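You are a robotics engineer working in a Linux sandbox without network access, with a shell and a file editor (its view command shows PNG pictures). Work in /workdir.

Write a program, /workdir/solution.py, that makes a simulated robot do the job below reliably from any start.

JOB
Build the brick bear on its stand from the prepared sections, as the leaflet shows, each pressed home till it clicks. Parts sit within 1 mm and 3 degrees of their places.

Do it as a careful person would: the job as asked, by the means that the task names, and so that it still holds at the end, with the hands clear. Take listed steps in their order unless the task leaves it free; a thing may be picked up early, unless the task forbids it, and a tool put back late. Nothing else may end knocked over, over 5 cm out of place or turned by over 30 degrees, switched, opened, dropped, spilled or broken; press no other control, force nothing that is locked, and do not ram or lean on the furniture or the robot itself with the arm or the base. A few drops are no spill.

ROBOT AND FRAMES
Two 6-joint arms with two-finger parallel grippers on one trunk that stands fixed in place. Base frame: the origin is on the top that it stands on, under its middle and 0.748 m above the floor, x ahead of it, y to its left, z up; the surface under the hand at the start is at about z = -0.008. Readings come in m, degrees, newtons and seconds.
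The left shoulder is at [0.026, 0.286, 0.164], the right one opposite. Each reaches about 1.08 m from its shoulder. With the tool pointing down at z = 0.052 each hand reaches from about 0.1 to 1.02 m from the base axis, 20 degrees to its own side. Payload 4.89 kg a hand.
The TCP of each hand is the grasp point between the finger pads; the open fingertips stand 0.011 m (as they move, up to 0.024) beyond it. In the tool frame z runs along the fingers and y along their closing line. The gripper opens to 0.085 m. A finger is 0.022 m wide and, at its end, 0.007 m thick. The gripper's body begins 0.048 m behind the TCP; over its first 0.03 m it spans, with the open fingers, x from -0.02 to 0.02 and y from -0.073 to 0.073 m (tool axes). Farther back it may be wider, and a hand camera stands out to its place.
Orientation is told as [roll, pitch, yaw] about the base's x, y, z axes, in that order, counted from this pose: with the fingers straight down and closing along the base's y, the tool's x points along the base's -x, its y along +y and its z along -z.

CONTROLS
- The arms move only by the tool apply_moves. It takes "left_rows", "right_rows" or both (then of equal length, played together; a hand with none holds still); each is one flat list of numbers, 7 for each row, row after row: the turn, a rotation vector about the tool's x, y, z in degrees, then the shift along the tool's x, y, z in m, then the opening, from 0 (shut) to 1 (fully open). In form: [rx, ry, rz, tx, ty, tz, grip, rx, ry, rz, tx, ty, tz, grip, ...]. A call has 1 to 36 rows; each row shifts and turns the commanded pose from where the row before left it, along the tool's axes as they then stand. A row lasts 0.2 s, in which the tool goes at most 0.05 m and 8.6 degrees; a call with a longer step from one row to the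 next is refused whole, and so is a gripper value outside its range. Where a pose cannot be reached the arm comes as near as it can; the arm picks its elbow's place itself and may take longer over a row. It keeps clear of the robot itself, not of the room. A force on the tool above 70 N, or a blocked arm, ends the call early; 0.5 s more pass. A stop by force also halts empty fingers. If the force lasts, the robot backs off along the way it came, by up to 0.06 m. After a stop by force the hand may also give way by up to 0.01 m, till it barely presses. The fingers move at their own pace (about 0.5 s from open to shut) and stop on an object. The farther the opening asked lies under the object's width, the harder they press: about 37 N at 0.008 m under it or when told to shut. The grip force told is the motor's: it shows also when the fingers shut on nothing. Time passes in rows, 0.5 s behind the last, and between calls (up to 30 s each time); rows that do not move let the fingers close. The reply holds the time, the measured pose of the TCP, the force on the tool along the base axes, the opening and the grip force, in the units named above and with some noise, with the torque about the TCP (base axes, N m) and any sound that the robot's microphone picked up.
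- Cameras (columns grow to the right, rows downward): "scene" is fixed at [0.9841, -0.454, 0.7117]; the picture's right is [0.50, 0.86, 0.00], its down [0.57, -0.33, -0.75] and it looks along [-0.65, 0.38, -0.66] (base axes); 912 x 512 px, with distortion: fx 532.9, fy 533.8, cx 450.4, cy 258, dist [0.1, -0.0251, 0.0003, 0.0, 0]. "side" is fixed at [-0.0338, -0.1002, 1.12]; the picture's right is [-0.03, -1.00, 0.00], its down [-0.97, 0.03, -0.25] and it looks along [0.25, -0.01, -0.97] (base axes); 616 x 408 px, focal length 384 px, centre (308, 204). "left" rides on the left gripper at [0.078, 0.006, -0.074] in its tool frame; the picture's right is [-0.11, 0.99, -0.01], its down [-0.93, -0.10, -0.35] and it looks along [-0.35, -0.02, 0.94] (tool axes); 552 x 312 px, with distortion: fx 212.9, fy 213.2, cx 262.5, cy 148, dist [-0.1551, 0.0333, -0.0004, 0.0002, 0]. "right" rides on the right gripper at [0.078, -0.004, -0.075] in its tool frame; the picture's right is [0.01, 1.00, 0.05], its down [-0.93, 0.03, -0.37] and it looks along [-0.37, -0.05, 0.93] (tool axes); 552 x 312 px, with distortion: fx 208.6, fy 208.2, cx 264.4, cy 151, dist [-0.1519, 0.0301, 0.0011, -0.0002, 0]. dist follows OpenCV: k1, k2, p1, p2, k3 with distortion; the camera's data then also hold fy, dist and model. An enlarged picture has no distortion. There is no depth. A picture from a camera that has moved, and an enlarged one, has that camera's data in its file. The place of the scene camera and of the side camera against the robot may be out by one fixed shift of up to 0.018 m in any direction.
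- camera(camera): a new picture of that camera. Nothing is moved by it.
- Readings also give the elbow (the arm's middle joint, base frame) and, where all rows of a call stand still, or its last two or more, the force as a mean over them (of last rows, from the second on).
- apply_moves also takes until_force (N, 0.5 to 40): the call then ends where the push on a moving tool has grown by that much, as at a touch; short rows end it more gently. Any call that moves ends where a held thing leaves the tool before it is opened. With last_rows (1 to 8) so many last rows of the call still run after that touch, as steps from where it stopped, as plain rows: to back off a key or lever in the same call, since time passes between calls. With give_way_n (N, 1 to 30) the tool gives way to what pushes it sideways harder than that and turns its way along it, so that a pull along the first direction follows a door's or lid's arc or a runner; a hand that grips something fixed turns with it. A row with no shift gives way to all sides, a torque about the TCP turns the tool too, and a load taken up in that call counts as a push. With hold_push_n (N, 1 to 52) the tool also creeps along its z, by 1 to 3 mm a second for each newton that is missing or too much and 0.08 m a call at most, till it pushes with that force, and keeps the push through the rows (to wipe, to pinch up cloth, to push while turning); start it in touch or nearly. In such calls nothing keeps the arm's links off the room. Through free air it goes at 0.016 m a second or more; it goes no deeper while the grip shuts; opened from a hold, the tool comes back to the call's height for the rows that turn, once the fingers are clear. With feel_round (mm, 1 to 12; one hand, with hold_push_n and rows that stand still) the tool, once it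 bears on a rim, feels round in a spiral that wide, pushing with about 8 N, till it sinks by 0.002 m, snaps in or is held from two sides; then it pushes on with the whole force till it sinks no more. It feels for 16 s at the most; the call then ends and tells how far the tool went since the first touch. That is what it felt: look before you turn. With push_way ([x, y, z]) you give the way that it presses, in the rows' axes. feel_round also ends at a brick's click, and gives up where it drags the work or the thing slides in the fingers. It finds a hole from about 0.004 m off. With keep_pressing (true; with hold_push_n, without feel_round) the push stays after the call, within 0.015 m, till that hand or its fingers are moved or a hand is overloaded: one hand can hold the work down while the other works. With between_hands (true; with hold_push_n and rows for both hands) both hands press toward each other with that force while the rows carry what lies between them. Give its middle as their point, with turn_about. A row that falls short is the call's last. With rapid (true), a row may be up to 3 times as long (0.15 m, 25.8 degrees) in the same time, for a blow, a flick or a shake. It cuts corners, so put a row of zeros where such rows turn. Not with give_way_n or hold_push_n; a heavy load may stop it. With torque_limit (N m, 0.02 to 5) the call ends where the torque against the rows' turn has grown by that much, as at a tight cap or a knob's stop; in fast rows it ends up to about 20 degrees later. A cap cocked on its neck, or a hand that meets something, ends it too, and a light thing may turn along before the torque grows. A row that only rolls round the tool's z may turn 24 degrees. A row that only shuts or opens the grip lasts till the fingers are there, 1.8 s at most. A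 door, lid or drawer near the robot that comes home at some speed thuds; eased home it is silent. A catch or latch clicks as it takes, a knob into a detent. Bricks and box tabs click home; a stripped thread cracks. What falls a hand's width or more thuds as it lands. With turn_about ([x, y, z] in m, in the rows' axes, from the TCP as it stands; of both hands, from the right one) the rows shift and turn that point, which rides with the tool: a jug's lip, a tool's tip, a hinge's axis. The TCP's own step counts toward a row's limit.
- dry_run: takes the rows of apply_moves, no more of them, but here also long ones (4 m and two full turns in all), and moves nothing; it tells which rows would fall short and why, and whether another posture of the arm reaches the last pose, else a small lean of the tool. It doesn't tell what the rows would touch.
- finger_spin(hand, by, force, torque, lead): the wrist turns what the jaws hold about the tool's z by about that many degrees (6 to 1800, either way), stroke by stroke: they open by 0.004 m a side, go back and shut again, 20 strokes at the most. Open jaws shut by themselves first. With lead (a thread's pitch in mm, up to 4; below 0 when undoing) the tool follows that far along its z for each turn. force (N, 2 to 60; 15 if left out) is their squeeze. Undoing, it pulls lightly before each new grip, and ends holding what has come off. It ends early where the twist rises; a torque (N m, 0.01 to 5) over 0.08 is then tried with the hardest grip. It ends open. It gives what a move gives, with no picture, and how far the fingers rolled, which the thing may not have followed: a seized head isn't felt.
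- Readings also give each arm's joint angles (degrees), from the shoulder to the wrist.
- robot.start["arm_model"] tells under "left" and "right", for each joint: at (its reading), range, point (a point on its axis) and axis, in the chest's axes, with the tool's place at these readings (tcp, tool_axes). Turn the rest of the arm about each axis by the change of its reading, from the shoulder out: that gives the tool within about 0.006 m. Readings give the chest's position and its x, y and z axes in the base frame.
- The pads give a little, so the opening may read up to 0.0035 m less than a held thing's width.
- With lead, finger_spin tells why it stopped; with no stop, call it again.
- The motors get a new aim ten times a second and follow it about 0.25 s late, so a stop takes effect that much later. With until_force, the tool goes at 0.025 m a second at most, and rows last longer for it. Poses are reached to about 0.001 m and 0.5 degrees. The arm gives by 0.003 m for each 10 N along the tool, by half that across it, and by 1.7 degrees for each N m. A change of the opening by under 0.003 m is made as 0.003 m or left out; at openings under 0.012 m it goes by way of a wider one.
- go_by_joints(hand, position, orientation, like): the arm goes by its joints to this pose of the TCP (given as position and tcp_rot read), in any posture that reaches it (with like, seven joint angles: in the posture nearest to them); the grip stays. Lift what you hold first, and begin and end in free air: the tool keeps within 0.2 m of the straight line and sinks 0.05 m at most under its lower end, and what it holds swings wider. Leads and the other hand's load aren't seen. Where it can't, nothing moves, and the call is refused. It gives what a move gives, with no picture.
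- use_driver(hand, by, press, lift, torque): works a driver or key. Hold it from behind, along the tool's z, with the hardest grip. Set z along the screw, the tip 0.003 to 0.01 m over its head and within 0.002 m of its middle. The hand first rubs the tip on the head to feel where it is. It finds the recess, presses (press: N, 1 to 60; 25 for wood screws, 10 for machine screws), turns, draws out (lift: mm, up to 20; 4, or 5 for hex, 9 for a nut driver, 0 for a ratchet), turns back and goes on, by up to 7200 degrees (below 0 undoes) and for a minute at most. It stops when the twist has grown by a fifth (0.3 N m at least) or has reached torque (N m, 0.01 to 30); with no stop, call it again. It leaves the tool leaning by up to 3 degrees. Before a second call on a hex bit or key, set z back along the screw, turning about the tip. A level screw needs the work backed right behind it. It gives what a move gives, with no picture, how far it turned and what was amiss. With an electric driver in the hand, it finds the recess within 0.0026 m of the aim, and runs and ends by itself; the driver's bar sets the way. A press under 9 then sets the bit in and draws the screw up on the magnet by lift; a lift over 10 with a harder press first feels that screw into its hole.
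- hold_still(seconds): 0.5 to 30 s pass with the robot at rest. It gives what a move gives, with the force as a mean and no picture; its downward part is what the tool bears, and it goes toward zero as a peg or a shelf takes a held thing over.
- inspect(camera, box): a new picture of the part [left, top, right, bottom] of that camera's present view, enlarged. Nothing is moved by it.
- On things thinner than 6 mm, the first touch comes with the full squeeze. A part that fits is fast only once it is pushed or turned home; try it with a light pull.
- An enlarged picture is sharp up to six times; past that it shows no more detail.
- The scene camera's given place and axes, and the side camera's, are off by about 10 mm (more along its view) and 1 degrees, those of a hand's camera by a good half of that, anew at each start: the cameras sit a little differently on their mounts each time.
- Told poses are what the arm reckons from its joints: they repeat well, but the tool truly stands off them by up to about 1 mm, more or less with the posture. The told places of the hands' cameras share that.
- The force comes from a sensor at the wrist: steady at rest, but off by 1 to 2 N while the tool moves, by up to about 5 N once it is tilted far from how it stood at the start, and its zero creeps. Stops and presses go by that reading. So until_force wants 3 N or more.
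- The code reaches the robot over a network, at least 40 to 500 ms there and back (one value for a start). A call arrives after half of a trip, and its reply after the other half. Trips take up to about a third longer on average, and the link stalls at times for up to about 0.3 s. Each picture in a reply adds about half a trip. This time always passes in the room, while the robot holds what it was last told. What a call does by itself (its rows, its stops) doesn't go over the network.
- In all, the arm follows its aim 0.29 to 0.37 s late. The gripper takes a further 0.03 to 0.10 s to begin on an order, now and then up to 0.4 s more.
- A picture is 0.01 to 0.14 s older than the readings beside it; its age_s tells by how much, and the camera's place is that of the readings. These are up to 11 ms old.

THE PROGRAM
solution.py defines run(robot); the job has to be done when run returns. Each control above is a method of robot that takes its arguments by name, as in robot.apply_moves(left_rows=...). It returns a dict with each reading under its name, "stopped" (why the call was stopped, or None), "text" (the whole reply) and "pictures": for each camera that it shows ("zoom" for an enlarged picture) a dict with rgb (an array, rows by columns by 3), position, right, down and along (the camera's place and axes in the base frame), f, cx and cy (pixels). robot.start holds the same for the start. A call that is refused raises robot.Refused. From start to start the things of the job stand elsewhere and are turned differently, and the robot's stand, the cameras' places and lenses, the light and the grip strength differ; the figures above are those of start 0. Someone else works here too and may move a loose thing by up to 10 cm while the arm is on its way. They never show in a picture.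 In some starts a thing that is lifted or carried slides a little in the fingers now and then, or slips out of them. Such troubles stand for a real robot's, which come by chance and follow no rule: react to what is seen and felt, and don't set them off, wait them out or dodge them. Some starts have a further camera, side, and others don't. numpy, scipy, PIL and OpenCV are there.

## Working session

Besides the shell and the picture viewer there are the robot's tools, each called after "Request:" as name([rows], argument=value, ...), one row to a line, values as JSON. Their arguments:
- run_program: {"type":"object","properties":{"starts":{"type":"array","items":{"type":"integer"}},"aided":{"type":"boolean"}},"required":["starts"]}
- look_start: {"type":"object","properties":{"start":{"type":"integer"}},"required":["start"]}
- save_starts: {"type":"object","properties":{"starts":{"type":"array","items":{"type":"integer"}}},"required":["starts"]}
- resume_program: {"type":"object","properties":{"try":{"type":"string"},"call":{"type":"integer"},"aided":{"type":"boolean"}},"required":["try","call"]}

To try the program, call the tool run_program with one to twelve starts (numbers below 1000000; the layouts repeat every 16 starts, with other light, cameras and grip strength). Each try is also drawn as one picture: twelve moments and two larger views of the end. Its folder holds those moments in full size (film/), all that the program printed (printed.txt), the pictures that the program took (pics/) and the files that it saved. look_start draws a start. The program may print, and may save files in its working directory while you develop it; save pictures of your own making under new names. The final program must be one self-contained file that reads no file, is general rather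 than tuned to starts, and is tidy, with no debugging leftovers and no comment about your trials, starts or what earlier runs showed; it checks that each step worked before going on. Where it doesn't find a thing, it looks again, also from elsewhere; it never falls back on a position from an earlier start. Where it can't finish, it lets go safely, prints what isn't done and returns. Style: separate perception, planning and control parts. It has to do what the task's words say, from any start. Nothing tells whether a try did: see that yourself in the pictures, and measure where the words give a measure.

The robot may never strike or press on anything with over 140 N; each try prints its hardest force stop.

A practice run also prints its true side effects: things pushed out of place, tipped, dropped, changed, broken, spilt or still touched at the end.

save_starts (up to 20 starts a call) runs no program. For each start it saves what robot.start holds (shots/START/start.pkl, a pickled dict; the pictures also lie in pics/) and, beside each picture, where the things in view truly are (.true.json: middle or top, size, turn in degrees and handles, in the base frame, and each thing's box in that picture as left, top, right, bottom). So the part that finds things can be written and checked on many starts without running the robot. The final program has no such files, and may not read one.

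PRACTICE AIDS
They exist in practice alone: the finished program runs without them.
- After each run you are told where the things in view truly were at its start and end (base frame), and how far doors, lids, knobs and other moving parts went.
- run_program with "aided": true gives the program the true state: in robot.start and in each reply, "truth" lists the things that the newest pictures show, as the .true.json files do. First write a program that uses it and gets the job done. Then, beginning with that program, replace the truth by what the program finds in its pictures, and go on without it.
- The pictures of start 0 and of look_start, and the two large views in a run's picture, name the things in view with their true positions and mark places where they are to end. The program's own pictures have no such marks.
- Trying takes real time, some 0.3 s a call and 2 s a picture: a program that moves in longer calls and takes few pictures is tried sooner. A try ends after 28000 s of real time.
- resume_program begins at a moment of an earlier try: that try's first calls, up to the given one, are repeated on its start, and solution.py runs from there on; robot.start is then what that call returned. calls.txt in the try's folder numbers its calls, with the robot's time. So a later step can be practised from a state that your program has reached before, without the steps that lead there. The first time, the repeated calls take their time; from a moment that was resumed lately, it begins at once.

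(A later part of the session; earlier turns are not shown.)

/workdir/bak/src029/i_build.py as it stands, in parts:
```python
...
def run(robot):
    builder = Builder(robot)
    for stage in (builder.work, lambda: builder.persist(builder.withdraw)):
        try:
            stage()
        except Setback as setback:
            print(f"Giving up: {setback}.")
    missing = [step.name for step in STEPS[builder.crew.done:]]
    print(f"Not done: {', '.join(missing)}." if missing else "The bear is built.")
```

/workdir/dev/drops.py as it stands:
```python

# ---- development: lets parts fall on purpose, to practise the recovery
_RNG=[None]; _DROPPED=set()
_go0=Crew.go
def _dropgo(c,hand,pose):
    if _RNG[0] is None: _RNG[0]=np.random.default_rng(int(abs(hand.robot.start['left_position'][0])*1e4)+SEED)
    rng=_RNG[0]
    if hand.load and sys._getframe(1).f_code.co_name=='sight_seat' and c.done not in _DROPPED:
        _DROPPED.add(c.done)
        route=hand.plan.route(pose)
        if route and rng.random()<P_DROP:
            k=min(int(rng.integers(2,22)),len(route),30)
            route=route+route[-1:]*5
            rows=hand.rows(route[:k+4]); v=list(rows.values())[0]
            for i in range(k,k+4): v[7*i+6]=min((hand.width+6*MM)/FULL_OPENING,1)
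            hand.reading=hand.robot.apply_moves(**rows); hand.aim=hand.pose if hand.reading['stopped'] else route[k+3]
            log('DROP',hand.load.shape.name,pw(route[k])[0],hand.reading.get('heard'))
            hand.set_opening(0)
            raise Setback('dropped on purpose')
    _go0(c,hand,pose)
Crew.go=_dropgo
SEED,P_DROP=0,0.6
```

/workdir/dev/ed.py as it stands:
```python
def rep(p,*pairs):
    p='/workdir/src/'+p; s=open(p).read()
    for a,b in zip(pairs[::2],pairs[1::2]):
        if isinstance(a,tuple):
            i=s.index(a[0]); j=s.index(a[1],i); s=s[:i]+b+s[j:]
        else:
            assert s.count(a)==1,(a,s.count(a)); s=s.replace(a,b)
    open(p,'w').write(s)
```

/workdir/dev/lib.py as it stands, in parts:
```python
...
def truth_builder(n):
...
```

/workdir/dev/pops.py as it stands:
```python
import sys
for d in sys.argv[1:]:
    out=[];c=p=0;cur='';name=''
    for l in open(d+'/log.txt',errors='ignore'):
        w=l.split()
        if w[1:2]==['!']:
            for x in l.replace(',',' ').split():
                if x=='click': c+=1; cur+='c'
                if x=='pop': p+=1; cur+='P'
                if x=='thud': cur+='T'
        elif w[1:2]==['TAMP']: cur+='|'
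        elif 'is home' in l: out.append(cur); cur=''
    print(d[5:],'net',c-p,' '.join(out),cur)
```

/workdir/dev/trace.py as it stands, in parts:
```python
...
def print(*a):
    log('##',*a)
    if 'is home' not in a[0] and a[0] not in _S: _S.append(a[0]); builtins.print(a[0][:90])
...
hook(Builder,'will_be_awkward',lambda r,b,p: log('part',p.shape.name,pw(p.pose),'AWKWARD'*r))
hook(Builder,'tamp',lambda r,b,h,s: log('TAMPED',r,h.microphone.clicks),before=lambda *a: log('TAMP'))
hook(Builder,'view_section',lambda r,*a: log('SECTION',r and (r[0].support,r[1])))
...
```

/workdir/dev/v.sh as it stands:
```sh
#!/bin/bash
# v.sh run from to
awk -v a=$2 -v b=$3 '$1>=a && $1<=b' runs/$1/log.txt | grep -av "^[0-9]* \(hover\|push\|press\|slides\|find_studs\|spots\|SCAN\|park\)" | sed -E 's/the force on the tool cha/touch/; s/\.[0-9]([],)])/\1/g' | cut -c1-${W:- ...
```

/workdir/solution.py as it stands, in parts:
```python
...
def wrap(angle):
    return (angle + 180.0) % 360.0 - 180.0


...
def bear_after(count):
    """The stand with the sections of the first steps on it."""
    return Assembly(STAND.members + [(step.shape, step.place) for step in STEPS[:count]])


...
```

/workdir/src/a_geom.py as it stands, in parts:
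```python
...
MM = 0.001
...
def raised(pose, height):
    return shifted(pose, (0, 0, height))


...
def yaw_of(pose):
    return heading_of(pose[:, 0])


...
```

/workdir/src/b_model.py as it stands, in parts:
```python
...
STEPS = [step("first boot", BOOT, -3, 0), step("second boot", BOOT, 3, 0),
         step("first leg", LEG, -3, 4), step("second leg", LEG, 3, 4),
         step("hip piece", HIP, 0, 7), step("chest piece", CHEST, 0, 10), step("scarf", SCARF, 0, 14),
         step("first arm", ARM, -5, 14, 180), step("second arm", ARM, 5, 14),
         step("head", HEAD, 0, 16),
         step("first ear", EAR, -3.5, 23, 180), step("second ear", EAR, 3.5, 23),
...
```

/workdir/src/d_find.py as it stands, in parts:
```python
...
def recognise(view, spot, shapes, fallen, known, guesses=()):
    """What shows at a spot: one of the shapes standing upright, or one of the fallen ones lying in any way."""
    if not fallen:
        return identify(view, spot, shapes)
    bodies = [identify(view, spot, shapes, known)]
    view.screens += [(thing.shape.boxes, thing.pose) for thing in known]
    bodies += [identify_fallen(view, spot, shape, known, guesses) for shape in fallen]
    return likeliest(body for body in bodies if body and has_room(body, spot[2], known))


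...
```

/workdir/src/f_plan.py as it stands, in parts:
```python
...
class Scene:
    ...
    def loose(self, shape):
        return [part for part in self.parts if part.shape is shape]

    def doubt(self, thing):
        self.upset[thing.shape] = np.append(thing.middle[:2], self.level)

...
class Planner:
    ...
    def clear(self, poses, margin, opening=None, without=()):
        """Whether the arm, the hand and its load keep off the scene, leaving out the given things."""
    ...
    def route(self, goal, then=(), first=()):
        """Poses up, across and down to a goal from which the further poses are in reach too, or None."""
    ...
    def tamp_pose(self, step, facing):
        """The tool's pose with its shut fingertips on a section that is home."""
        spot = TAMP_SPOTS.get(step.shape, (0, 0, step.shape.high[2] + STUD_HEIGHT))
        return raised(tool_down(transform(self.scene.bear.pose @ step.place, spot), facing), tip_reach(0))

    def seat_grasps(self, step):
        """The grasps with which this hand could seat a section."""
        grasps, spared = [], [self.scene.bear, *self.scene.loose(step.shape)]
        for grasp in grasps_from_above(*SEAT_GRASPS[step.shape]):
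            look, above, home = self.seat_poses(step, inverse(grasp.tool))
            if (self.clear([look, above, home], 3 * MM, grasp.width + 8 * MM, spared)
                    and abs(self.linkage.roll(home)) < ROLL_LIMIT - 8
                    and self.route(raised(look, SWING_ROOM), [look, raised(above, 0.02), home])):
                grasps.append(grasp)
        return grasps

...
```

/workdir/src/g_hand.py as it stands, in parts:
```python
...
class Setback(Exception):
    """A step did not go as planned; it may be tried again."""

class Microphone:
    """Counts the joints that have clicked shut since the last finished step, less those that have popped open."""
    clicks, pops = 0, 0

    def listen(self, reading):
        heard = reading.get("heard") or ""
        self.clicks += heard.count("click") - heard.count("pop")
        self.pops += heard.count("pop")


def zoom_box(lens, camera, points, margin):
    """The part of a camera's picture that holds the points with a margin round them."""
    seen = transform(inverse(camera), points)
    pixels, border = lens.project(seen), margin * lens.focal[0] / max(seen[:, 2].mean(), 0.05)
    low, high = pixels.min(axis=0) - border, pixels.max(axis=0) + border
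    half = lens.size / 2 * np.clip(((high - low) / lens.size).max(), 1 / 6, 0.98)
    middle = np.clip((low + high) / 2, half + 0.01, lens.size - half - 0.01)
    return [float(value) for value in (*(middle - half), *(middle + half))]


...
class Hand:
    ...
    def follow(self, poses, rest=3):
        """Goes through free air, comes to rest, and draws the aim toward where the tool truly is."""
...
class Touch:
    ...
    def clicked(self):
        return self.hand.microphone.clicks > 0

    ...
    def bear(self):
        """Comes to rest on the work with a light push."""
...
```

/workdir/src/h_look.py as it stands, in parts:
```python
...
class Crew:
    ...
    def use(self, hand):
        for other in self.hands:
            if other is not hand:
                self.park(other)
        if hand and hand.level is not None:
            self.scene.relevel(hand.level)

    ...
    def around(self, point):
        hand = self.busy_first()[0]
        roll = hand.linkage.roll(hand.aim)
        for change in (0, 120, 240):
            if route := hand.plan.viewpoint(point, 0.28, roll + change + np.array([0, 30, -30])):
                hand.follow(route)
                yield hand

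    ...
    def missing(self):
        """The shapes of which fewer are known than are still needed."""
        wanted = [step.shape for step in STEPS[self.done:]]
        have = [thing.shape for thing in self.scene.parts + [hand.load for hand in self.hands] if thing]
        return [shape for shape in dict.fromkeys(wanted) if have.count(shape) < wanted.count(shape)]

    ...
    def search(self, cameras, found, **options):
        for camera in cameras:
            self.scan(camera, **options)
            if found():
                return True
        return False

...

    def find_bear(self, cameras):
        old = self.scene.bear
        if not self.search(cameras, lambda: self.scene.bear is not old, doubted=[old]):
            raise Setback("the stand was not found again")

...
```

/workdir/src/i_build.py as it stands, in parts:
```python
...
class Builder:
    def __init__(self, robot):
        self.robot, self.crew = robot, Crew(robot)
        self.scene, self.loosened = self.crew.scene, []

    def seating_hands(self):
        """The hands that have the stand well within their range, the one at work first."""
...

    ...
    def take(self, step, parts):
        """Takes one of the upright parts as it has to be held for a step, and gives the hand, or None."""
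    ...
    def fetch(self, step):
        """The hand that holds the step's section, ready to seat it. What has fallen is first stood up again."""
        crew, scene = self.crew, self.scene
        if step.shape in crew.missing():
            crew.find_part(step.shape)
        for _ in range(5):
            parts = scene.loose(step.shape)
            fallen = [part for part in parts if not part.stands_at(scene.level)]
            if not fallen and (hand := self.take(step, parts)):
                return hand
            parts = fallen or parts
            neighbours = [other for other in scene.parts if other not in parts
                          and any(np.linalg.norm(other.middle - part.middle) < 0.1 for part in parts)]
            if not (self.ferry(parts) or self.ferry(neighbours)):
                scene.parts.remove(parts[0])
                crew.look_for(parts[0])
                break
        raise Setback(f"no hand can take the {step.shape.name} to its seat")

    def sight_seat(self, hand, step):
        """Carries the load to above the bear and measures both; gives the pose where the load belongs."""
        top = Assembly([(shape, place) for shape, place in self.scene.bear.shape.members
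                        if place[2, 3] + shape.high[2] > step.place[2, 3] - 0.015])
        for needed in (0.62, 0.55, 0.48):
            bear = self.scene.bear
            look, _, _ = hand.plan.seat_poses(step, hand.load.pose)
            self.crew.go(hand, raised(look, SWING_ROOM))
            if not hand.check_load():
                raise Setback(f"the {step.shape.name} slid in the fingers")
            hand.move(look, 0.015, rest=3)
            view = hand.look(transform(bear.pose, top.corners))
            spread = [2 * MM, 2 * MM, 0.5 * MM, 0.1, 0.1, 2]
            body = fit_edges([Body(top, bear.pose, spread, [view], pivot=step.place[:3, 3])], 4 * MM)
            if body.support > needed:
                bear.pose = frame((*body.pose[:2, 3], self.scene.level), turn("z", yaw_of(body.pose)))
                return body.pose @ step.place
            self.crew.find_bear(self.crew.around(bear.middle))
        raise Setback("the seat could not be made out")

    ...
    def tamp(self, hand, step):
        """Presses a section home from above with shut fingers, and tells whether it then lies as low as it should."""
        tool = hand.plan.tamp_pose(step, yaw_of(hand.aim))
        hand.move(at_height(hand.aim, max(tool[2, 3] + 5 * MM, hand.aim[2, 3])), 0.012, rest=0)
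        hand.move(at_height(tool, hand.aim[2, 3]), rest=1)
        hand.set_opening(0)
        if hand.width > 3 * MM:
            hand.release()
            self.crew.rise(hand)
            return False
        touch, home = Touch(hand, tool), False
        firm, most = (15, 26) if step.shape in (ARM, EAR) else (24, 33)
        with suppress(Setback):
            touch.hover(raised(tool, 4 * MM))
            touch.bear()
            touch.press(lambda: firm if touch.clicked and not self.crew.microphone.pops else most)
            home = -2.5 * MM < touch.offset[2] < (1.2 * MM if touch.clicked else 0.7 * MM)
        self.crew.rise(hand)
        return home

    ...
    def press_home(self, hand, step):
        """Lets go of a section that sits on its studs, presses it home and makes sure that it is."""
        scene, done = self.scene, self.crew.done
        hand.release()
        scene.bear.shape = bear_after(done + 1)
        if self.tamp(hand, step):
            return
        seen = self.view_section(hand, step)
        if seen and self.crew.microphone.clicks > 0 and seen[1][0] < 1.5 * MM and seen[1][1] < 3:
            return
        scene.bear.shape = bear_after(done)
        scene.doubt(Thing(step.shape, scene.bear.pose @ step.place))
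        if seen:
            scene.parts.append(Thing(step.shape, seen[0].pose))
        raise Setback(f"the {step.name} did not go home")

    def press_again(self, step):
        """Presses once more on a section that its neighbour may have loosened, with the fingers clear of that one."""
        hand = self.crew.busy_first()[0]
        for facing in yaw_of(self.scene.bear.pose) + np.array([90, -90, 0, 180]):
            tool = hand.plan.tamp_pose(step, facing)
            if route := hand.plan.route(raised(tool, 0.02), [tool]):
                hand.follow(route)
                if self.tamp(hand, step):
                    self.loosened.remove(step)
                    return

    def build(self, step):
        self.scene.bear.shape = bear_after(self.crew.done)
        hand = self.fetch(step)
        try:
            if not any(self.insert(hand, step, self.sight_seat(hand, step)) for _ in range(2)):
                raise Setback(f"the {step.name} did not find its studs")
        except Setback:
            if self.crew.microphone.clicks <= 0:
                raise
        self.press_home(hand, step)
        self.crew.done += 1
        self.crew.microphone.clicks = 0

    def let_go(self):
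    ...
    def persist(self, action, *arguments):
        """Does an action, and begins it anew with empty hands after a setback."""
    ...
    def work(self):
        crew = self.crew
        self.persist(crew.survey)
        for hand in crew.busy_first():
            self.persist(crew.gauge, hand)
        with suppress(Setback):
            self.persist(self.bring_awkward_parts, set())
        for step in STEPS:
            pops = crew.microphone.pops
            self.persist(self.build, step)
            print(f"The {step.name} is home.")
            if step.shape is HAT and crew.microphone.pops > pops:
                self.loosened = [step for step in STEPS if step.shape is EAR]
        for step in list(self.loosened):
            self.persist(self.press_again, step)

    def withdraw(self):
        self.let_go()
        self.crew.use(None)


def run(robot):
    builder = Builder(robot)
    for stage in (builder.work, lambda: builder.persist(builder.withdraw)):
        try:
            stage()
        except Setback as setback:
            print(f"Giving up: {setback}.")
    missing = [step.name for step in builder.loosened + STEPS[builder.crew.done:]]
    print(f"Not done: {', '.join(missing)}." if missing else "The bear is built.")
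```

```bash
cd /workdir && cat > /tmp/e.py <<'E'
exec(open('/workdir/dev/ed.py').read())
rep('g_hand.py',('class Microphone:','def zoom_box'),'''class Microphone:
    """Counts the joints that have clicked shut and not popped open again, now and before the present section."""
    shut, shut_before = 0, 0

    def listen(self, reading):
        heard = reading.get("heard") or ""
        self.shut += heard.count("click") - heard.count("pop")

    @property
    def clicked(self):
        return self.shut > self.shut_before


''','return self.hand.microphone.clicks > 0','return self.hand.microphone.clicked')
rep('f_plan.py','''    def seat_grasps(self, step):''','''    def tamp_route(self, step):
        """A route to above a section that has others beside it, or None if shut fingers cannot get at it."""
        for facing in yaw_of(self.scene.bear.pose) + np.array([90, -90, 0, 180]):
            tool = self.tamp_pose(step, facing)
            if self.clear([raised(tool, 4 * MM)], MM, 0) and (route := self.route(raised(tool, 0.03), [tool])):
                return route
        return None

    def seat_grasps(self, step):''')
rep('i_build.py','''        self.scene, self.loosened = self.crew.scene, []
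''','''        self.scene, self.microphone = self.crew.scene, self.crew.microphone

    @property
    def open_joints(self):
        """By how many the sections on the stand outnumber the joints that were heard to shut."""
        return max(len(self.scene.bear.shape.members) - 1 - self.microphone.shut, 0)
''',
'''            if not fallen and (hand := self.take(step, parts)):
                return hand
''','''            if not fallen:
                self.secure()
                if hand := self.take(step, scene.loose(step.shape)):
                    return hand
''',
'firm if touch.clicked and not self.crew.microphone.pops else most','most if self.open_joints else firm',
'if seen and self.crew.microphone.clicks > 0 and','if seen and self.microphone.clicked and',
('    def press_again(','    def build('),'''    def secure(self):
        """Presses once more on the sections that can be reached, for as long as a joint is open."""
        if self.open_joints:
            hand = self.seating_hands()[0]
            self.crew.use(hand)
            self.crew.find_bear()
            for step in reversed(STEPS[:self.crew.done]):
                if self.open_joints and (route := hand.plan.tamp_route(step)):
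                    hand.follow(route)
                    self.tamp(hand, step)
        self.microphone.shut_before = self.microphone.shut

''',
'if self.crew.microphone.clicks <= 0:','if not self.microphone.clicked:',
'        self.crew.microphone.clicks = 0\n','',
'            self.crew.find_bear(self.crew.around(bear.middle))\n','            self.crew.find_bear()\n',
('            pops = crew.microphone.pops','    def withdraw'),'''            self.persist(self.build, step)
            print(f"The {step.name} is home.")
        self.persist(self.secure)

''',
('    missing = [step.name for step in builder.loosened','    print(f"Not done'),'''    missing = [step.name for step in STEPS[builder.crew.done:]]
    if builder.crew.done and builder.open_joints:
        missing.append("a joint that was not heard to click shut")
''')
rep('h_look.py',('    def find_bear(','            raise Setback("the stand was not found again")'),'''    def find_bear(self):
        old = self.scene.bear
        if not self.search(self.around(old.middle), lambda: self.scene.bear is not old, doubted=[old]):
''')
E
python3 /tmp/e.py; sed -i 's/h.microphone.clicks/h.microphone.shut-h.microphone.shut_before/' dev/trace.py; grep -n "clicks\|pops\|loosened" src/*.py; sed -n '/def fetch/,/def sight_seat/p' src/i_build.py
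```

```text
    def fetch(self, step):
        """The hand that holds the step's section, ready to seat it. What has fallen is first stood up again."""
        crew, scene = self.crew, self.scene
        if step.shape in crew.missing():
            crew.find_part(step.shape)
        for _ in range(5):
            parts = scene.loose(step.shape)
            fallen = [part for part in parts if not part.stands_at(scene.level)]
            if not fallen:
                self.secure()
                if hand := self.take(step, scene.loose(step.shape)):
                    return hand
            parts = fallen or parts
            neighbours = [other for other in scene.parts if other not in parts
                          and any(np.linalg.norm(other.middle - part.middle) < 0.1 for part in parts)]
            if not (self.ferry(parts) or self.ferry(neighbours)):
                scene.parts.remove(parts[0])
                crew.look_for(parts[0])
                break
        raise Setback(f"no hand can take the {step.shape.name} to its seat")

    def sight_seat(self, hand, step):
```

```bash
cd /workdir && cat > /tmp/e.py <<'E'
exec(open('/workdir/dev/ed.py').read())
rep('f_plan.py','''    def doubt(self, thing):''','''    def forget(self, part):
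        self.parts = [other for other in self.parts if other is not part]

    def doubt(self, thing):''')
E
python3 /tmp/e.py; sed -i 's/scene\.parts\.remove(/scene.forget(/' src/i_build.py; grep -n "forget" src/*.py; cat src/*.py dev/trace.py dev/drops.py | sed 's/^SEED,P_DROP=0,0.6/SEED,P_DROP=1,0.5/' > solution.py; python3 - <<'E'
exec(open('/workdir/dev/lib.py').read())
b=truth_builder(5); h=b.crew.hands[0]
for n in range(1,14):
    b.scene.bear.shape=bear_after(n); out=[]
    for st in reversed(STEPS[:n]):
        r=h.plan.tamp_route(st)
        if r: out.append((st.name,round(wrap(yaw_of(r[-1])-yaw_of(b.scene.bear.pose)))))
    print(n,out)
E
```

```text
src/f_plan.py:69:    def forget(self, part):
src/i_build.py:53:        self.scene.forget(part)
src/i_build.py:88:        self.scene.forget(part)
src/i_build.py:166:                scene.forget(parts[0])
1 [('first boot', 90)]
2 [('second boot', 90), ('first boot', 90)]
3 [('first leg', 90), ('second boot', 90)]
4 [('second leg', 90), ('first leg', 90)]
5 [('hip piece', 90)]
6 [('chest piece', 90)]
7 [('scarf', 90)]
8 [('first arm', 0), ('scarf', 90)]
9 [('second arm', 0), ('first arm', 0), ('scarf', 90)]
10 [('head', 90)]
11 [('first ear', 90), ('head', 90)]
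12 [('second ear', 90), ('first ear', 90), ('head', 90)]
13 [('hat', 90), ('second ear', 90), ('first ear', 90)]
```

Request:
run_program(starts=[12,13,14,15,0,3,7,6], aided=true)

```text
start 12: the program ran to its end; ended at 1928 s after 1242 calls; force stops 0; side effects: bear hat0 is still touched; picture: runs/036_start12/film.png
truly, at the start (base frame, m): weighted stand middle [0.293, 0.008, 0.008], turned 98.0 degrees; brick bear boot middle [0.192, -0.254, 0.013], turned -41.0 degrees; brick bear boot middle [0.365, -0.163, 0.013], turned -14.0 degrees; brick bear leg middle [0.357, 0.356, 0.01], turned 33.0 degrees; brick bear leg middle [0.218, 0.352, 0.01], turned 25.0 degrees; brick bear hip piece middle [0.412, 0.022, 0.01], turned -44.0 degrees; brick bear chest piece middle [0.276, -0.148, 0.013], turned 125.0 degrees; brick bear scarf middle [0.467, 0.184, 0.007], turned -54.0 degrees; brick bear arm middle [0.515, 0.335, 0.019], turned 164.0 degrees; brick bear arm middle [0.127, 0.053, 0.019], turned -136.0 degrees; brick bear head middle [0.325, 0.285, 0.023], turned -7.0 degrees; brick bear ear middle [0.289, 0.15, 0.009], turned 114.0 degrees; brick bear ear middle [0.413, -0.3, 0.009], turned 121.0 degrees; brick bear hat middle [0.123, 0.25, 0.012], turned -149.0 degrees; leaflet middle [0.638, 0.054, 0.14], turned -93.0 degrees
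truly, at the end (base frame, m): weighted stand middle [0.292, 0.009, 0.008], turned 98.0 degrees; brick bear boot middle [0.297, 0.033, 0.029], turned 98.0 degrees; brick bear boot middle [0.304, -0.014, 0.029], turned 98.0 degrees; brick bear leg middle [0.289, 0.032, 0.051], turned 8.0 degrees; brick bear leg middle [0.296, -0.015, 0.051], turned -82.0 degrees; brick bear hip piece middle [0.292, 0.009, 0.071], turned 98.0 degrees; brick bear chest piece middle [0.292, 0.009, 0.093], turned 98.0 degrees; brick bear scarf middle [0.296, 0.009, 0.112], turned 98.0 degrees; brick bear arm middle [0.298, -0.031, 0.124], turned -82.0 degrees; brick bear arm middle [0.287, 0.048, 0.124], turned 98.0 degrees; brick bear head middle [0.296, 0.009, 0.141], turned 98.0 degrees; brick bear ear middle [0.296, -0.019, 0.172], turned 98.0 degrees; brick bear ear middle [0.289, 0.037, 0.172], turned 98.0 degrees; brick bear hat middle [0.131, -0.347, 0.022], turned 13.0 degrees
Setback: dropped on purpose.
Setback: the chest piece did not go home.
Setback: the left arm fell short.
Giving up: there were too many setbacks in a row.
Not done: hat.

start 13: the program ran to its end; ended at 2270 s after 1303 calls; force stops 0; side effects: none; picture: runs/036_start13/film.png
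truly, at the start (base frame, m): weighted stand middle [0.388, -0.263, 0.006], turned -163.0 degrees; brick bear boot middle [0.242, 0.037, 0.011], turned -98.0 degrees; brick bear boot middle [0.395, 0.177, 0.011], turned 37.0 degrees; brick bear leg middle [0.037, -0.251, 0.008], turned 26.0 degrees; brick bear leg middle [0.226, -0.146, 0.008], turned -25.0 degrees; brick bear hip piece middle [0.393, 0.263, 0.008], turned -94.0 degrees; brick bear chest piece middle [0.398, -0.058, 0.011], turned 121.0 degrees; brick bear scarf middle [0.318, 0.01, 0.005], turned 125.0 degrees; brick bear arm middle [0.253, -0.396, 0.017], turned 77.0 degrees; brick bear arm middle [0.21, -0.043, 0.017], turned 120.0 degrees; brick bear head middle [0.039, 0.129, 0.021], turned 28.0 degrees; brick bear ear middle [0.152, 0.152, 0.007], turned 9.0 degrees; brick bear ear middle [0.291, 0.31, 0.007], turned 108.0 degrees; brick bear hat middle [0.215, 0.219, 0.01], turned 2.0 degrees; leaflet middle [0.569, 0.088, 0.121], turned -84.0 degrees
truly, at the end (base frame, m): weighted stand middle [0.388, -0.264, 0.006], turned -163.0 degrees; brick bear boot middle [0.409, -0.249, 0.027], turned -163.0 degrees; brick bear boot middle [0.363, -0.263, 0.027], turned -163.0 degrees; brick bear leg middle [0.411, -0.257, 0.049], turned -73.0 degrees; brick bear leg middle [0.365, -0.27, 0.049], turned 107.0 degrees; brick bear hip piece middle [0.388, -0.264, 0.069], turned -163.0 degrees; brick bear chest piece middle [0.388, -0.264, 0.091], turned -163.0 degrees; brick bear scarf middle [0.387, -0.26, 0.11], turned -163.0 degrees; brick bear arm middle [0.426, -0.252, 0.122], turned 17.0 degrees; brick bear arm middle [0.35, -0.275, 0.122], turned -163.0 degrees; brick bear head middle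 [0.387, -0.26, 0.139], turned -163.0 degrees; brick bear ear middle [0.415, -0.256, 0.17], turned -163.0 degrees; brick bear ear middle [0.361, -0.272, 0.17], turned 17.0 degrees; brick bear hat middle [0.388, -0.264, 0.173], turned -73.0 degrees
Setback: the head is not where it was.
Setback: dropped on purpose.
Setback: the leg lies otherwise than was planned for.
Setback: the arm lies otherwise than was planned for.
Setback: the arm is not where it was.
The bear is built.

start 14: the program ran to its end; ended at 2454 s after 1380 calls; force stops 0; side effects: none; picture: runs/036_start14/film.png
truly, at the start (base frame, m): weighted stand middle [0.22, 0.115, -0.001], turned -57.0 degrees; brick bear boot middle [0.267, -0.166, 0.004], turned -54.0 degrees; brick bear boot middle [0.382, -0.014, 0.004], turned -91.0 degrees; brick bear leg middle [0.436, 0.184, 0.001], turned 37.0 degrees; brick bear leg middle [0.33, 0.17, 0.001], turned 169.0 degrees; brick bear hip piece middle [0.49, 0.456, 0.001], turned 64.0 degrees; brick bear chest piece middle [0.167, -0.057, 0.004], turned -62.0 degrees; brick bear scarf middle [0.453, -0.145, -0.002], turned -6.0 degrees; brick bear arm middle [0.345, 0.447, 0.01], turned 5.0 degrees; brick bear arm middle [0.358, -0.157, 0.01], turned -12.0 degrees; brick bear head middle [0.197, 0.309, 0.014], turned 125.0 degrees; brick bear ear middle [0.353, 0.299, 0.0], turned 13.0 degrees; brick bear ear middle [0.377, 0.053, 0.0], turned -144.0 degrees; brick bear hat middle [0.43, 0.319, 0.003], turned -104.0 degrees; leaflet middle [0.63, 0.09, 0.132], turned -93.0 degrees
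truly, at the end (base frame, m): weighted stand middle [0.22, 0.114, -0.001], turned -57.0 degrees; brick bear boot middle [0.2, 0.13, 0.02], turned -57.0 degrees; brick bear boot middle [0.226, 0.09, 0.02], turned -57.0 degrees; brick bear leg middle [0.207, 0.135, 0.043], turned -147.0 degrees; brick bear leg middle [0.233, 0.094, 0.042], turned -147.0 degrees; brick bear hip piece middle [0.22, 0.115, 0.062], turned -57.0 degrees; brick bear chest piece middle [0.22, 0.115, 0.084], turned -57.0 degrees; brick bear scarf middle [0.217, 0.112, 0.103], turned -57.0 degrees; brick bear arm middle [0.242, 0.081, 0.115], turned -57.0 degrees; brick bear arm middle [0.198, 0.148, 0.115], turned 123.0 degrees; brick bear head middle [0.217, 0.112, 0.132], turned -57.0 degrees; brick bear ear middle [0.235, 0.091, 0.163], turned -57.0 degrees; brick bear ear middle [0.205, 0.138, 0.163], turned 123.0 degrees; brick bear hat middle [0.22, 0.114, 0.166], turned 123.0 degrees
Setback: dropped on purpose.
Setback: the boot slid in the fingers.
Setback: the boot is not where it was.
Setback: the leg slid in the fingers.
Setback: the right arm was stopped: stopped in row 5 (right hand): the held thing left the
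Setback: the chest piece slid in the fingers.
Setback: the arm slid in the fingers.
The bear is built.

start 15: the program ran to its end; ended at 2485 s after 1377 calls; force stops 0; side effects: none; picture: runs/036_start15/film.png
truly, at the start (base frame, m): weighted stand middle [0.315, -0.236, 0.008], turned 89.0 degrees; brick bear boot middle [0.386, 0.27, 0.013], turned 13.0 degrees; brick bear boot middle [0.3, -0.073, 0.013], turned 164.0 degrees; brick bear leg middle [0.32, 0.109, 0.01], turned -71.0 degrees; brick bear leg middle [0.268, 0.018, 0.01], turned 153.0 degrees; brick bear hip piece middle [0.183, 0.049, 0.01], turned -75.0 degrees; brick bear chest piece middle [0.458, 0.135, 0.013], turned -22.0 degrees; brick bear scarf middle [0.234, -0.444, 0.006], turned 28.0 degrees; brick bear arm middle [0.232, 0.3, 0.018], turned -19.0 degrees; brick bear arm middle [0.31, 0.35, 0.018], turned 68.0 degrees; brick bear head middle [0.398, -0.023, 0.022], turned -48.0 degrees; brick bear ear middle [0.127, -0.243, 0.009], turned 65.0 degrees; brick bear ear middle [0.169, -0.209, 0.009], turned -141.0 degrees; brick bear hat middle [0.444, -0.216, 0.012], turned -19.0 degrees; leaflet middle [0.598, -0.124, 0.128], turned -90.0 degrees
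truly, at the end (base frame, m): weighted stand middle [0.315, -0.236, 0.008], turned 89.0 degrees; brick bear boot middle [0.324, -0.213, 0.029], turned 89.0 degrees; brick bear boot middle [0.323, -0.261, 0.029], turned 89.0 degrees; brick bear leg middle [0.315, -0.26, 0.051], turned 89.0 degrees; brick bear leg middle [0.316, -0.212, 0.051], turned -91.0 degrees; brick bear hip piece middle [0.315, -0.236, 0.07], turned 89.0 degrees; brick bear chest piece middle [0.315, -0.236, 0.093], turned 89.0 degrees; brick bear scarf middle [0.319, -0.237, 0.112], turned 89.0 degrees; brick bear arm middle [0.316, -0.196, 0.124], turned 89.0 degrees; brick bear arm middle [0.315, -0.276, 0.124], turned -91.0 degrees; brick bear head middle [0.319, -0.236, 0.141], turned 89.0 degrees; brick bear ear middle [0.315, -0.264, 0.172], turned 89.0 degrees; brick bear ear middle [0.316, -0.208, 0.172], turned 89.0 degrees; brick bear hat middle [0.316, -0.236, 0.175], turned -1.0 degrees
Setback: the right arm fell short.
Setback: dropped on purpose.
Setback: no hand can take the ear to its seat.
The bear is built.

start 0: the program ran to its end; ended at 2176 s after 1324 calls; force stops 0; side effects: none; picture: runs/036_start0/film.png
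truly, at the start (base frame, m): weighted stand middle [0.253, -0.107, 0.001], turned -91.0 degrees; brick bear boot middle [0.292, -0.001, 0.005], turned 31.0 degrees; brick bear boot middle [0.141, 0.273, 0.005], turned -129.0 degrees; brick bear leg middle [0.099, -0.002, 0.002], turned -150.0 degrees; brick bear leg middle [0.256, -0.298, 0.002], turned -48.0 degrees; brick bear hip piece middle [0.52, -0.386, 0.002], turned 130.0 degrees; brick bear chest piece middle [0.425, 0.262, 0.005], turned -111.0 degrees; brick bear scarf middle [0.186, -0.328, -0.001], turned -162.0 degrees; brick bear arm middle [0.156, -0.191, 0.011], turned -95.0 degrees; brick bear arm middle [0.412, -0.174, 0.011], turned -149.0 degrees; brick bear head middle [0.406, 0.061, 0.015], turned -105.0 degrees; brick bear ear middle [0.244, 0.053, 0.001], turned 119.0 degrees; brick bear ear middle [0.285, -0.238, 0.001], turned -129.0 degrees; brick bear hat middle [0.072, -0.263, 0.005], turned -34.0 degrees; leaflet middle [0.574, -0.025, 0.118], turned -92.0 degrees
truly, at the end (base frame, m): weighted stand middle [0.253, -0.108, 0.001], turned -91.0 degrees; brick bear boot middle [0.245, -0.083, 0.021], turned -91.0 degrees; brick bear boot middle [0.245, -0.131, 0.021], turned -91.0 degrees; brick bear leg middle [0.253, -0.084, 0.044], turned 89.0 degrees; brick bear leg middle [0.253, -0.132, 0.044], turned 89.0 degrees; brick bear hip piece middle [0.253, -0.108, 0.063], turned -91.0 degrees; brick bear chest piece middle [0.253, -0.108, 0.085], turned -91.0 degrees; brick bear scarf middle [0.249, -0.108, 0.105], turned -91.0 degrees; brick bear arm middle [0.253, -0.148, 0.117], turned -91.0 degrees; brick bear arm middle [0.254, -0.068, 0.117], turned 89.0 degrees; brick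 bear head middle [0.25, -0.107, 0.133], turned -91.0 degrees; brick bear ear middle [0.253, -0.136, 0.165], turned -91.0 degrees; brick bear ear middle [0.254, -0.08, 0.165], turned 89.0 degrees; brick bear hat middle [0.254, -0.108, 0.168], turned -91.0 degrees
Setback: the right arm was stopped: stopped in row 12 (right hand): the held thing left th
Setback: dropped on purpose.
Setback: the leg lies otherwise than was planned for.
Setback: the hip piece slid in the fingers.
Setback: the right arm was stopped: stopped in row 17 (right hand): the held thing left th
Setback: the right arm was stopped: stopped in row 6 (right hand): the held thing left the
Setback: the scarf slid in the fingers.
Setback: the ear is not where it was.
The bear is built.

start 3: the program ran to its end; ended at 3512 s after 1570 calls; force stops 0; side effects: bear ear0 is still touched; picture: runs/036_start3/film.png
truly, at the start (base frame, m): weighted stand middle [0.191, -0.125, 0.0], turned 169.0 degrees; brick bear boot middle [0.172, -0.21, 0.004], turned 83.0 degrees; brick bear boot middle [0.392, -0.057, 0.004], turned 53.0 degrees; brick bear leg middle [0.386, -0.204, 0.001], turned 23.0 degrees; brick bear leg middle [0.277, 0.052, 0.001], turned 12.0 degrees; brick bear hip piece middle [0.182, -0.393, 0.001], turned -173.0 degrees; brick bear chest piece middle [0.25, 0.34, 0.004], turned -100.0 degrees; brick bear scarf middle [0.436, 0.284, -0.002], turned 6.0 degrees; brick bear arm middle [0.435, -0.018, 0.01], turned 91.0 degrees; brick bear arm middle [0.369, 0.01, 0.01], turned 7.0 degrees; brick bear head middle [0.468, 0.162, 0.014], turned -71.0 degrees; brick bear ear middle [0.143, -0.3, 0.0], turned -156.0 degrees; brick bear ear middle [0.329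, -0.113, 0.0], turned 111.0 degrees; brick bear hat middle [0.214, 0.034, 0.004], turned -64.0 degrees; leaflet middle [0.64, -0.125, 0.119], turned -91.0 degrees
truly, at the end (base frame, m): weighted stand middle [0.191, -0.125, 0.0], turned 169.0 degrees; brick bear boot middle [0.421, -0.099, 0.004], turned 0.0 degrees; brick bear boot middle [0.216, -0.122, 0.02], turned 169.0 degrees; brick bear leg middle [0.386, -0.204, 0.001], turned 23.0 degrees; brick bear leg middle [0.277, 0.052, 0.001], turned 12.0 degrees; brick bear hip piece middle [0.238, 0.145, 0.001], turned 88.0 degrees; brick bear chest piece middle [0.359, 0.1, 0.004], turned -180.0 degrees; brick bear scarf middle [0.436, 0.284, -0.002], turned 6.0 degrees; brick bear arm middle [0.435, -0.018, 0.01], turned 91.0 degrees; brick bear arm middle [0.369, 0.01, 0.01], turned 7.0 degrees; brick bear head middle [0.468, 0.162, 0.014], turned -71.0 degrees; brick bear ear middle [-0.151, 0.631, 0.527], turned 71.0 degrees; brick bear ear middle [0.329, -0.113, 0.0], turned 111.0 degrees; brick bear hat middle [0.214, 0.034, 0.004], turned -64.0 degrees
Setback: the fingers did not close well on the ear.
Setback: the ear is not where it was.
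Setback: the left arm fell short.
Setback: the right arm was stopped: stopped in row 5 (right hand): the held thing left the
Setback: no hand can take the boot to its seat.
Setback: the right arm was stopped: stopped in row 17 (right hand): the held thing left th
Giving up: there were too many setbacks in a row.
Not done: second boot, first leg, second leg, hip piece, chest piece, scarf, first arm, se

start 7: the program ran to its end; ended at 1788 s after 1161 calls; force stops 0; side effects: none; picture: runs/036_start7/film.png
truly, at the start (base frame, m): weighted stand middle [0.318, 0.004, 0.005], turned -103.0 degrees; brick bear boot middle [0.217, 0.172, 0.009], turned 62.0 degrees; brick bear boot middle [0.393, 0.238, 0.009], turned 8.0 degrees; brick bear leg middle [0.338, 0.352, 0.006], turned -145.0 degrees; brick bear leg middle [0.438, -0.152, 0.006], turned -23.0 degrees; brick bear hip piece middle [0.309, -0.29, 0.006], turned -47.0 degrees; brick bear chest piece middle [0.503, 0.141, 0.009], turned -67.0 degrees; brick bear scarf middle [0.251, -0.138, 0.003], turned 43.0 degrees; brick bear arm middle [0.256, 0.449, 0.015], turned -103.0 degrees; brick bear arm middle [0.281, 0.169, 0.015], turned 144.0 degrees; brick bear head middle [0.44, -0.036, 0.019], turned 125.0 degrees; brick bear ear middle [0.429, 0.082, 0.005], turned -3.0 degrees; brick bear ear middle [0.514, -0.276, 0.005], turned 21.0 degrees; brick bear hat middle [0.347, -0.178, 0.009], turned -81.0 degrees; leaflet middle [0.656, -0.01, 0.125], turned -93.0 degrees
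truly, at the end (base frame, m): weighted stand middle [0.318, 0.004, 0.005], turned -103.0 degrees; brick bear boot middle [0.304, -0.017, 0.025], turned -103.0 degrees; brick bear boot middle [0.315, 0.029, 0.025], turned -103.0 degrees; brick bear leg middle [0.312, -0.019, 0.048], turned -103.0 degrees; brick bear leg middle [0.323, 0.028, 0.048], turned 77.0 degrees; brick bear hip piece middle [0.318, 0.004, 0.067], turned -103.0 degrees; brick bear chest piece middle [0.318, 0.004, 0.089], turned 77.0 degrees; brick bear scarf middle [0.314, 0.005, 0.109], turned -103.0 degrees; brick bear arm middle [0.308, -0.035, 0.121], turned -103.0 degrees; brick bear arm middle [0.327, 0.043, 0.121], turned 77.0 degrees; brick bear head middle [0.314, 0.005, 0.137], turned -103.0 degrees; brick bear ear middle [0.311, -0.023, 0.168], turned -103.0 degrees; brick bear ear middle [0.324, 0.031, 0.169], turned -103.0 degrees; brick bear hat middle [0.318, 0.004, 0.172], turned -13.0 degrees
Setback: dropped on purpose.
The bear is built.

start 6: the program ran to its end; ended at 2322 s after 1369 calls; force stops 0; side effects: none; picture: runs/036_start6/film.png
truly, at the start (base frame, m): weighted stand middle [0.335, -0.011, 0.004], turned -178.0 degrees; brick bear boot middle [0.129, 0.255, 0.008], turned -109.0 degrees; brick bear boot middle [0.48, -0.154, 0.008], turned 175.0 degrees; brick bear leg middle [0.192, -0.331, 0.005], turned -175.0 degrees; brick bear leg middle [0.393, -0.165, 0.005], turned 178.0 degrees; brick bear hip piece middle [0.411, -0.339, 0.005], turned -34.0 degrees; brick bear chest piece middle [0.492, 0.078, 0.008], turned 165.0 degrees; brick bear scarf middle [0.482, -0.011, 0.002], turned 158.0 degrees; brick bear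 arm middle [0.319, 0.109, 0.014], turned 124.0 degrees; brick bear arm middle [0.189, 0.19, 0.014], turned -92.0 degrees; brick bear head middle [0.399, 0.218, 0.018], turned -178.0 degrees; brick bear ear middle [0.434, 0.404, 0.004], turned -77.0 degrees; brick bear ear middle [0.277, 0.068, 0.004], turned -154.0 degrees; brick bear hat middle [0.39, 0.324, 0.008], turned 31.0 degrees; leaflet middle [0.648, 0.097, 0.126], turned -90.0 degrees
truly, at the end (base frame, m): weighted stand middle [0.335, -0.01, 0.004], turned -178.0 degrees; brick bear boot middle [0.311, -0.003, 0.025], turned -178.0 degrees; brick bear boot middle [0.359, -0.001, 0.024], turned -178.0 degrees; brick bear leg middle [0.311, -0.011, 0.047], turned -178.0 degrees; brick bear leg middle [0.359, -0.009, 0.047], turned -178.0 degrees; brick bear hip piece middle [0.335, -0.01, 0.066], turned -178.0 degrees; brick bear chest piece middle [0.335, -0.01, 0.089], turned -178.0 degrees; brick bear scarf middle [0.335, -0.006, 0.108], turned -178.0 degrees; brick bear arm middle [0.295, -0.012, 0.12], turned -178.0 degrees; brick bear arm middle [0.375, -0.009, 0.12], turned 2.0 degrees; brick bear head middle [0.335, -0.006, 0.137], turned -178.0 degrees; brick bear ear middle [0.681, 0.346, 0.007], turned -146.0 degrees; brick bear ear middle [0.363, -0.009, 0.168], turned 2.0 degrees; brick bear hat middle [0.386, 0.321, 0.008], turned 33.0 degrees
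Setback: dropped on purpose.
Setback: no hand can take the ear to its seat.
Giving up: there were too many setbacks in a row.
Not done: second ear, hat.
```

```bash
cd /workdir; python3 dev/pops.py runs/036*; grep -an "fell short" runs/036_start12/log.txt | head -2 | cut -c1-80; t=$(grep -a "STEP hat" runs/036_start12/log.txt | head -1 | cut -d' ' -f1); W=125 dev/v.sh 036_start12 $t $((t+110)) | head -40
```

```text
036_start0 net 13 c| c| c| c| c| Tc| c| c| c| c| c| c| |c 
036_start12 net 12 c| c| c| c| c| |c| c| c| c| c| c| c| 
036_start13 net 13 c| c| c| c| c| c| c| c| c| c| c| c| c| 
036_start14 net 13 c| c| c| c| c| c| c| c| c| c| c| c| c| 
036_start15 net 13 c| c| c| c| c| c| |c c| c| c| c| c| c| 
036_start3 net 1 c| 
036_start6 net 11 c| c| c| c| c| c| c| c| c| c| c| 
036_start7 net 13 c| c| c| c| c| |c c| c| c| c| c| c| c| 
775:1907 ## Setback: the left arm fell short.
776:1908 ## Setback: the left arm fell short.
1819 TAMPED True 1
1819 ## The second ear is home.
1819 STEP hat
1819 PICK right hat ([124, 249, 0], 30, 0) roll -43 lean 0 2
1825 id 112 [129, 254] 1 0 ('hat', ([123, 250, 0], 30, 0), '0.70 2.51') true d1 t0
1834 DROP hat [300, -40, 264] thud
1841 ## Setback: dropped on purpose.
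1845 id 114 [268, 22] 2 1 None
1845 id 115 [425, 50] 2 1 None
1861 id 118 [135, -345] 2 1 ('hat', ([132, -346, 1], 14, 3), '0.54 2.39') true d3 t0
1861 STEP hat
1875 dry l 26 row 24: the arm would meet the other arm; short by 0
1875 dry l 27 row 25: the arm would meet the other arm; short by 0
1875 dry l 28 row 24: the arm would meet the other arm; short by 0
1875 PICK left hat ([132, -346, 0], 14, 3) roll 73 lean 35 0
1897 id 119 [133, -347] 1 1 ('hat', ([130, -346, -0], 103, 0), '0.93 2.89') true d1 t0
1907 ## Setback: the left arm fell short.
1916 ## Giving up: there were too many setbacks in a row.
1918 ## Setback: the left arm fell short.
1928 ## Giving up: there were too many setbacks in a row.
1928 ## Not done: hat.
1928 cpu 139.90214788
```

```bash
cd /workdir && t=$(grep -a "did not close well" runs/036_start3/log.txt | head -1 | cut -d' ' -f1); W=120 dev/v.sh 036_start3 $((t-25)) $((t+120)) | head -50
```

```text
272 id 30 [138, -302] 1 0 ('ear', ([142, -299, -8], 24, 0), '0.88 2.83') true d1 t0
281 ## Setback: the fingers did not close well on the ear.
300 dry l 25 row 25: the arm would meet the other arm; short by 0
300 dry l 26 row 23: the arm would meet the other arm; short by 0
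300 dry l 27 row 23: the arm would meet the other arm; short by 0
300 part ear ([142, -299, -8], 24, 0) AWKWARD
300 part chest piece ([359, 99, -8], -179, 0)
300 part hip piece ([239, 140, -8], 89, 0)
300 dry l 36 row 36: the arm would meet the robot's body; short b
300 dry l 25 row 25: the arm would meet the robot's body; short b
300 dry l 26 row 23: the arm would meet the other arm; short by 0
300 PICK left ear ([142, -299, -8], 24, 0) roll -83 lean 0 0
322 id 31 [138, -301] 1 1 None
322 confirm None
326 id 33 [138, -360] 10 1 ('ear', ([137, -360, -6], -153, 8), '0.87 2.80') true d5 t0
326 socket -0.09 172
326 ## Setback: the ear is not where it was.
330 dry l 34 row 1: the arm would meet the other arm; short by 0.
330 dry l 25 row 1: the arm would meet the other arm; short by 0.
348 part ear ([137, -360, -6], -153, 8) AWKWARD
348 PICK left ear ([137, -360, -6], -153, 8) roll 90 lean 35 0
368 id 34 [140, -360] 1 1 ('ear', ([140, -356, 11], 27, 175), '0.92 1.46') true d2 t0
368 socket 0.08 176
378 ## Setback: the left arm fell short.
386 STEP first boot
386 dry l 15 row 1: the arm would meet the robot's body; short by
386 dry l 16 row 1: the arm would meet the robot's body; short by
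386 dry l 17 row 1: the arm would meet the robot's body; short by
386 dry l 20 row 1: the arm would meet the robot's body; short by
386 dry l 21 row 1: the arm would meet the robot's body; short by
386 dry l 26 row 1: the arm would meet the robot's body; short by
386 dry l 27 row 1: the arm would meet the robot's body; short by
386 dry l 26 row 1: the arm would meet the robot's body; short by
386 dry l 27 row 1: the arm would meet the robot's body; short by
```

```bash
cd /workdir && tail -34 runs/036_start12/calls.txt | head -14 | cut -c1-160; t=$(grep -a "fell short" runs/036_start15/log.txt | head -1 | cut -d' ' -f1); W=120 dev/v.sh 036_start15 $((t-45)) $((t+30)) | head -20; echo; W=120 dev/v.sh 036_start3 240 272 | tail -4;  W=120 dev/v.sh 036_start3 387 900 | grep -v "dry l" | head -50
```

```text
1209 1875.7 s dry_run
1210 1876.5 s dry_run
1211 1876.8 s dry_run
1212 1885.8 s apply_moves
1213 1894.8 s apply_moves
1214 1897.1 s apply_moves
1215 1897.2 s inspect
1216 1900.0 s apply_moves
1217 1902.8 s apply_moves
1218 1903.9 s apply_moves
1219 1905.7 s apply_moves
1220 1906.9 s apply_moves
1221 1907.8 s apply_moves
1222 1908.8 s apply_moves
149 id 27 [176, 58] 1 0 ('hip piece', ([180, 44, 9], -74, 0), '0.76 1.87') true d10 t0
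149 GAUGE [-4. -4.38 7.31 0.55 -0.38 -0.25] level -0.0009 [0.72 0.87 0.69 0.65 0.76] ('hip piece', np.float64(0.71), ([1
162 part head ([399, -21, -0], -47, 0)
162 part boot ([295, -81, -0], 163, 0)
162 part boot ([383, 276, -0], 13, 0)
162 part hat ([441, -217, -0], 70, 0)
162 part arm ([310, 349, -0], 67, 0)
162 part leg ([266, 17, -0], 62, 0)
162 part arm ([231, 300, -0], -20, 0) AWKWARD
162 part scarf ([228, -443, -0], 27, 0) AWKWARD
162 part leg ([318, 106, -0], 19, 0)
162 part ear ([124, -244, -0], 65, 0)
162 part ear ([166, -211, -0], 38, 0)
162 part chest piece ([457, 134, -0], -22, 0)
162 part hip piece ([181, 49, -0], -74, 0)
162 PICK right arm ([231, 300, -0], -20, 0) roll 4 lean 0 0
193 ## Setback: the right arm fell short.
210 part arm ([231, 300, -0], -20, 0) AWKWARD
210 part scarf ([228, -443, -0], 27, 0) AWKWARD
210 PICK right arm ([231, 300, -0], -20, 0) roll 4 lean 0 0

253 dry l 26 row 23: the arm would meet the other arm; short by 0
253 dry l 27 row 23: the arm would meet the other arm; short by 0
253 PICK left ear ([142, -300, -8], 24, 0) roll -83 lean 0 0
272 id 30 [138, -302] 1 0 ('ear', ([142, -299, -8], 24, 0), '0.88 2.83') true d1 t0
409 PICK right boot ([385, -51, -9], 53, 0) roll 21 lean 0 2
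422 id 35 [395, -51] 1 0 ('boot', ([385, -53, -9], 52, 0), '0.79 2.71') true d1 t0
437 inhand 36 [-0.12 0.31 -0. 0. 0.04 0.06]
440 bear [-0.35 0.12 -0.08 -0.01 -0.02 0.03] 0.91
443 inhand 37 [-0.05 0.03 0.01 0.01 0.05 0.05]
458 ! right None click [-0.83 -1.29 8.88]
459 INSERTED True
461 TAMP
490 TAMPED True 1
490 ## The first boot is home.
490 STEP second boot
498 PICK right boot ([164, -209, -9], 82, 0) roll 39 lean 18 0
508 id 38 [172, -207] 1 0 ('boot', ([164, -209, -9], 82, 0), '0.81 2.88') true d1 t0
517 inhand 39 [-0.21 0.29 -0.05 -0.01 0.01 -0.03]
517 putplan (([420, -93, 17], -90), 18, 0)
528 ! right row 16 touch None [ 0.1 -0.1 0] [420, -93, 17]
531 PUT right ([412, -100, -9], 90, 0)
542 PICK right boot ([412, -100, -9], 90, 0) roll -25 lean 0 0
553 id 40 [427, -100] 1 0 ('boot', ([412, -99, -9], 90, 0), '0.79 2.68') true d1 t0
562 inhand 41 [ 0.38 0.34 -0.25 -0.01 0.01 -0.2 ]
562 putplan (([340, 200, 16], -90), 0, 0)
574 ! right row 17 touch None [ 0.1 -0.3 0] [341, 201, 16]
578 PUT right ([340, 192, -9], 179, 0)
593 PICK right boot ([340, 192, -9], 179, 0) roll 35 lean 0 0
609 id 42 [340, 207] 1 0 ('boot', ([341, 192, -9], 179, 0), '0.77 2.80') true d2 t0
618 inhand 43 [ 0.4 0.15 -0.2 0.08 0. -0.13]
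618 putplan (([420, -100, 16], -90), 0, 0)
630 ! right row 18 touch None [ 0.4 -1. 1. ] [420, -100, 16]
633 PUT right ([420, -108, -9], 180, 0)
644 PICK right boot ([420, -108, -9], 180, 0) roll -25 lean 0 0
655 id 44 [427, -100] 1 0 ('boot', ([420, -107, -9], 180, 0), '0.74 2.61') true d1 t0
664 ! right row 5 the held thing left the t None [ 0.2 -0.2 -0] [419, -99, 74]
664 ## Setback: the right arm was stopped: stopped in row 5 (right hand): the held thing left the tool; the commanded po
669 id 46 [418, -119] 10 1 ('boot', ([396, -118, 6], -177, 90), '0.82 2.53') true d2 t90
669 STEP second boot
669 PICK right boot ([396, -118, 6], -177, 90) roll 157 lean 35 0
679 id 47 [393, -110] 1 1 ('boot', ([396, -118, 5], 21, 90), '0.73 2.97') true d2 t90
690 inhand 48 [-0.14 0.39 0.1 -0.18 0. -0.12]
690 putplan (([339, 244, 11], 90), 55, 0)
709 ! right row 18 touch None [1.6 1. 1] [339, 243, 11]
712 PUT right ([347, 259, -9], -90, 0)
728 PICK right boot ([347, 259, -9], -90, 0) roll 33 lean 0 0
747 id 49 [339, 266] 1 1 ('boot', ([343, 268, -10], -90, 0), '0.80 2.90') true d2 t0
758 inhand 50 [ 0.46 -0.37 -0.24 0.01 0.02 -0.11]
758 putplan (([420, -110, 15], -90), 0, 0)
770 ! right row 17 touch None [ 0.4 -0.4 0. ] [420, -109, 14]
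773 PUT right ([428, -99, -9], -90, 0)
784 PICK right boot ([428, -99, -9], -90, 0) roll -26 lean 0 0
794 id 51 [427, -99] 1 1 ('boot', ([428, -99, -9], -89, 0), '0.75 2.47') true d1 t0
805 inhand 52 [-0.31 -0.05 -0.07 -0.05 -0. -0.22]
```

```bash
cd /workdir && python3 - <<'E'
from PIL import Image
a=Image.open('runs/036_start12/film.png'); print(a.size)
a.crop((0,620,1280,980)).save('/tmp/a.png')
E
```

```text
(1280, 1000)
```

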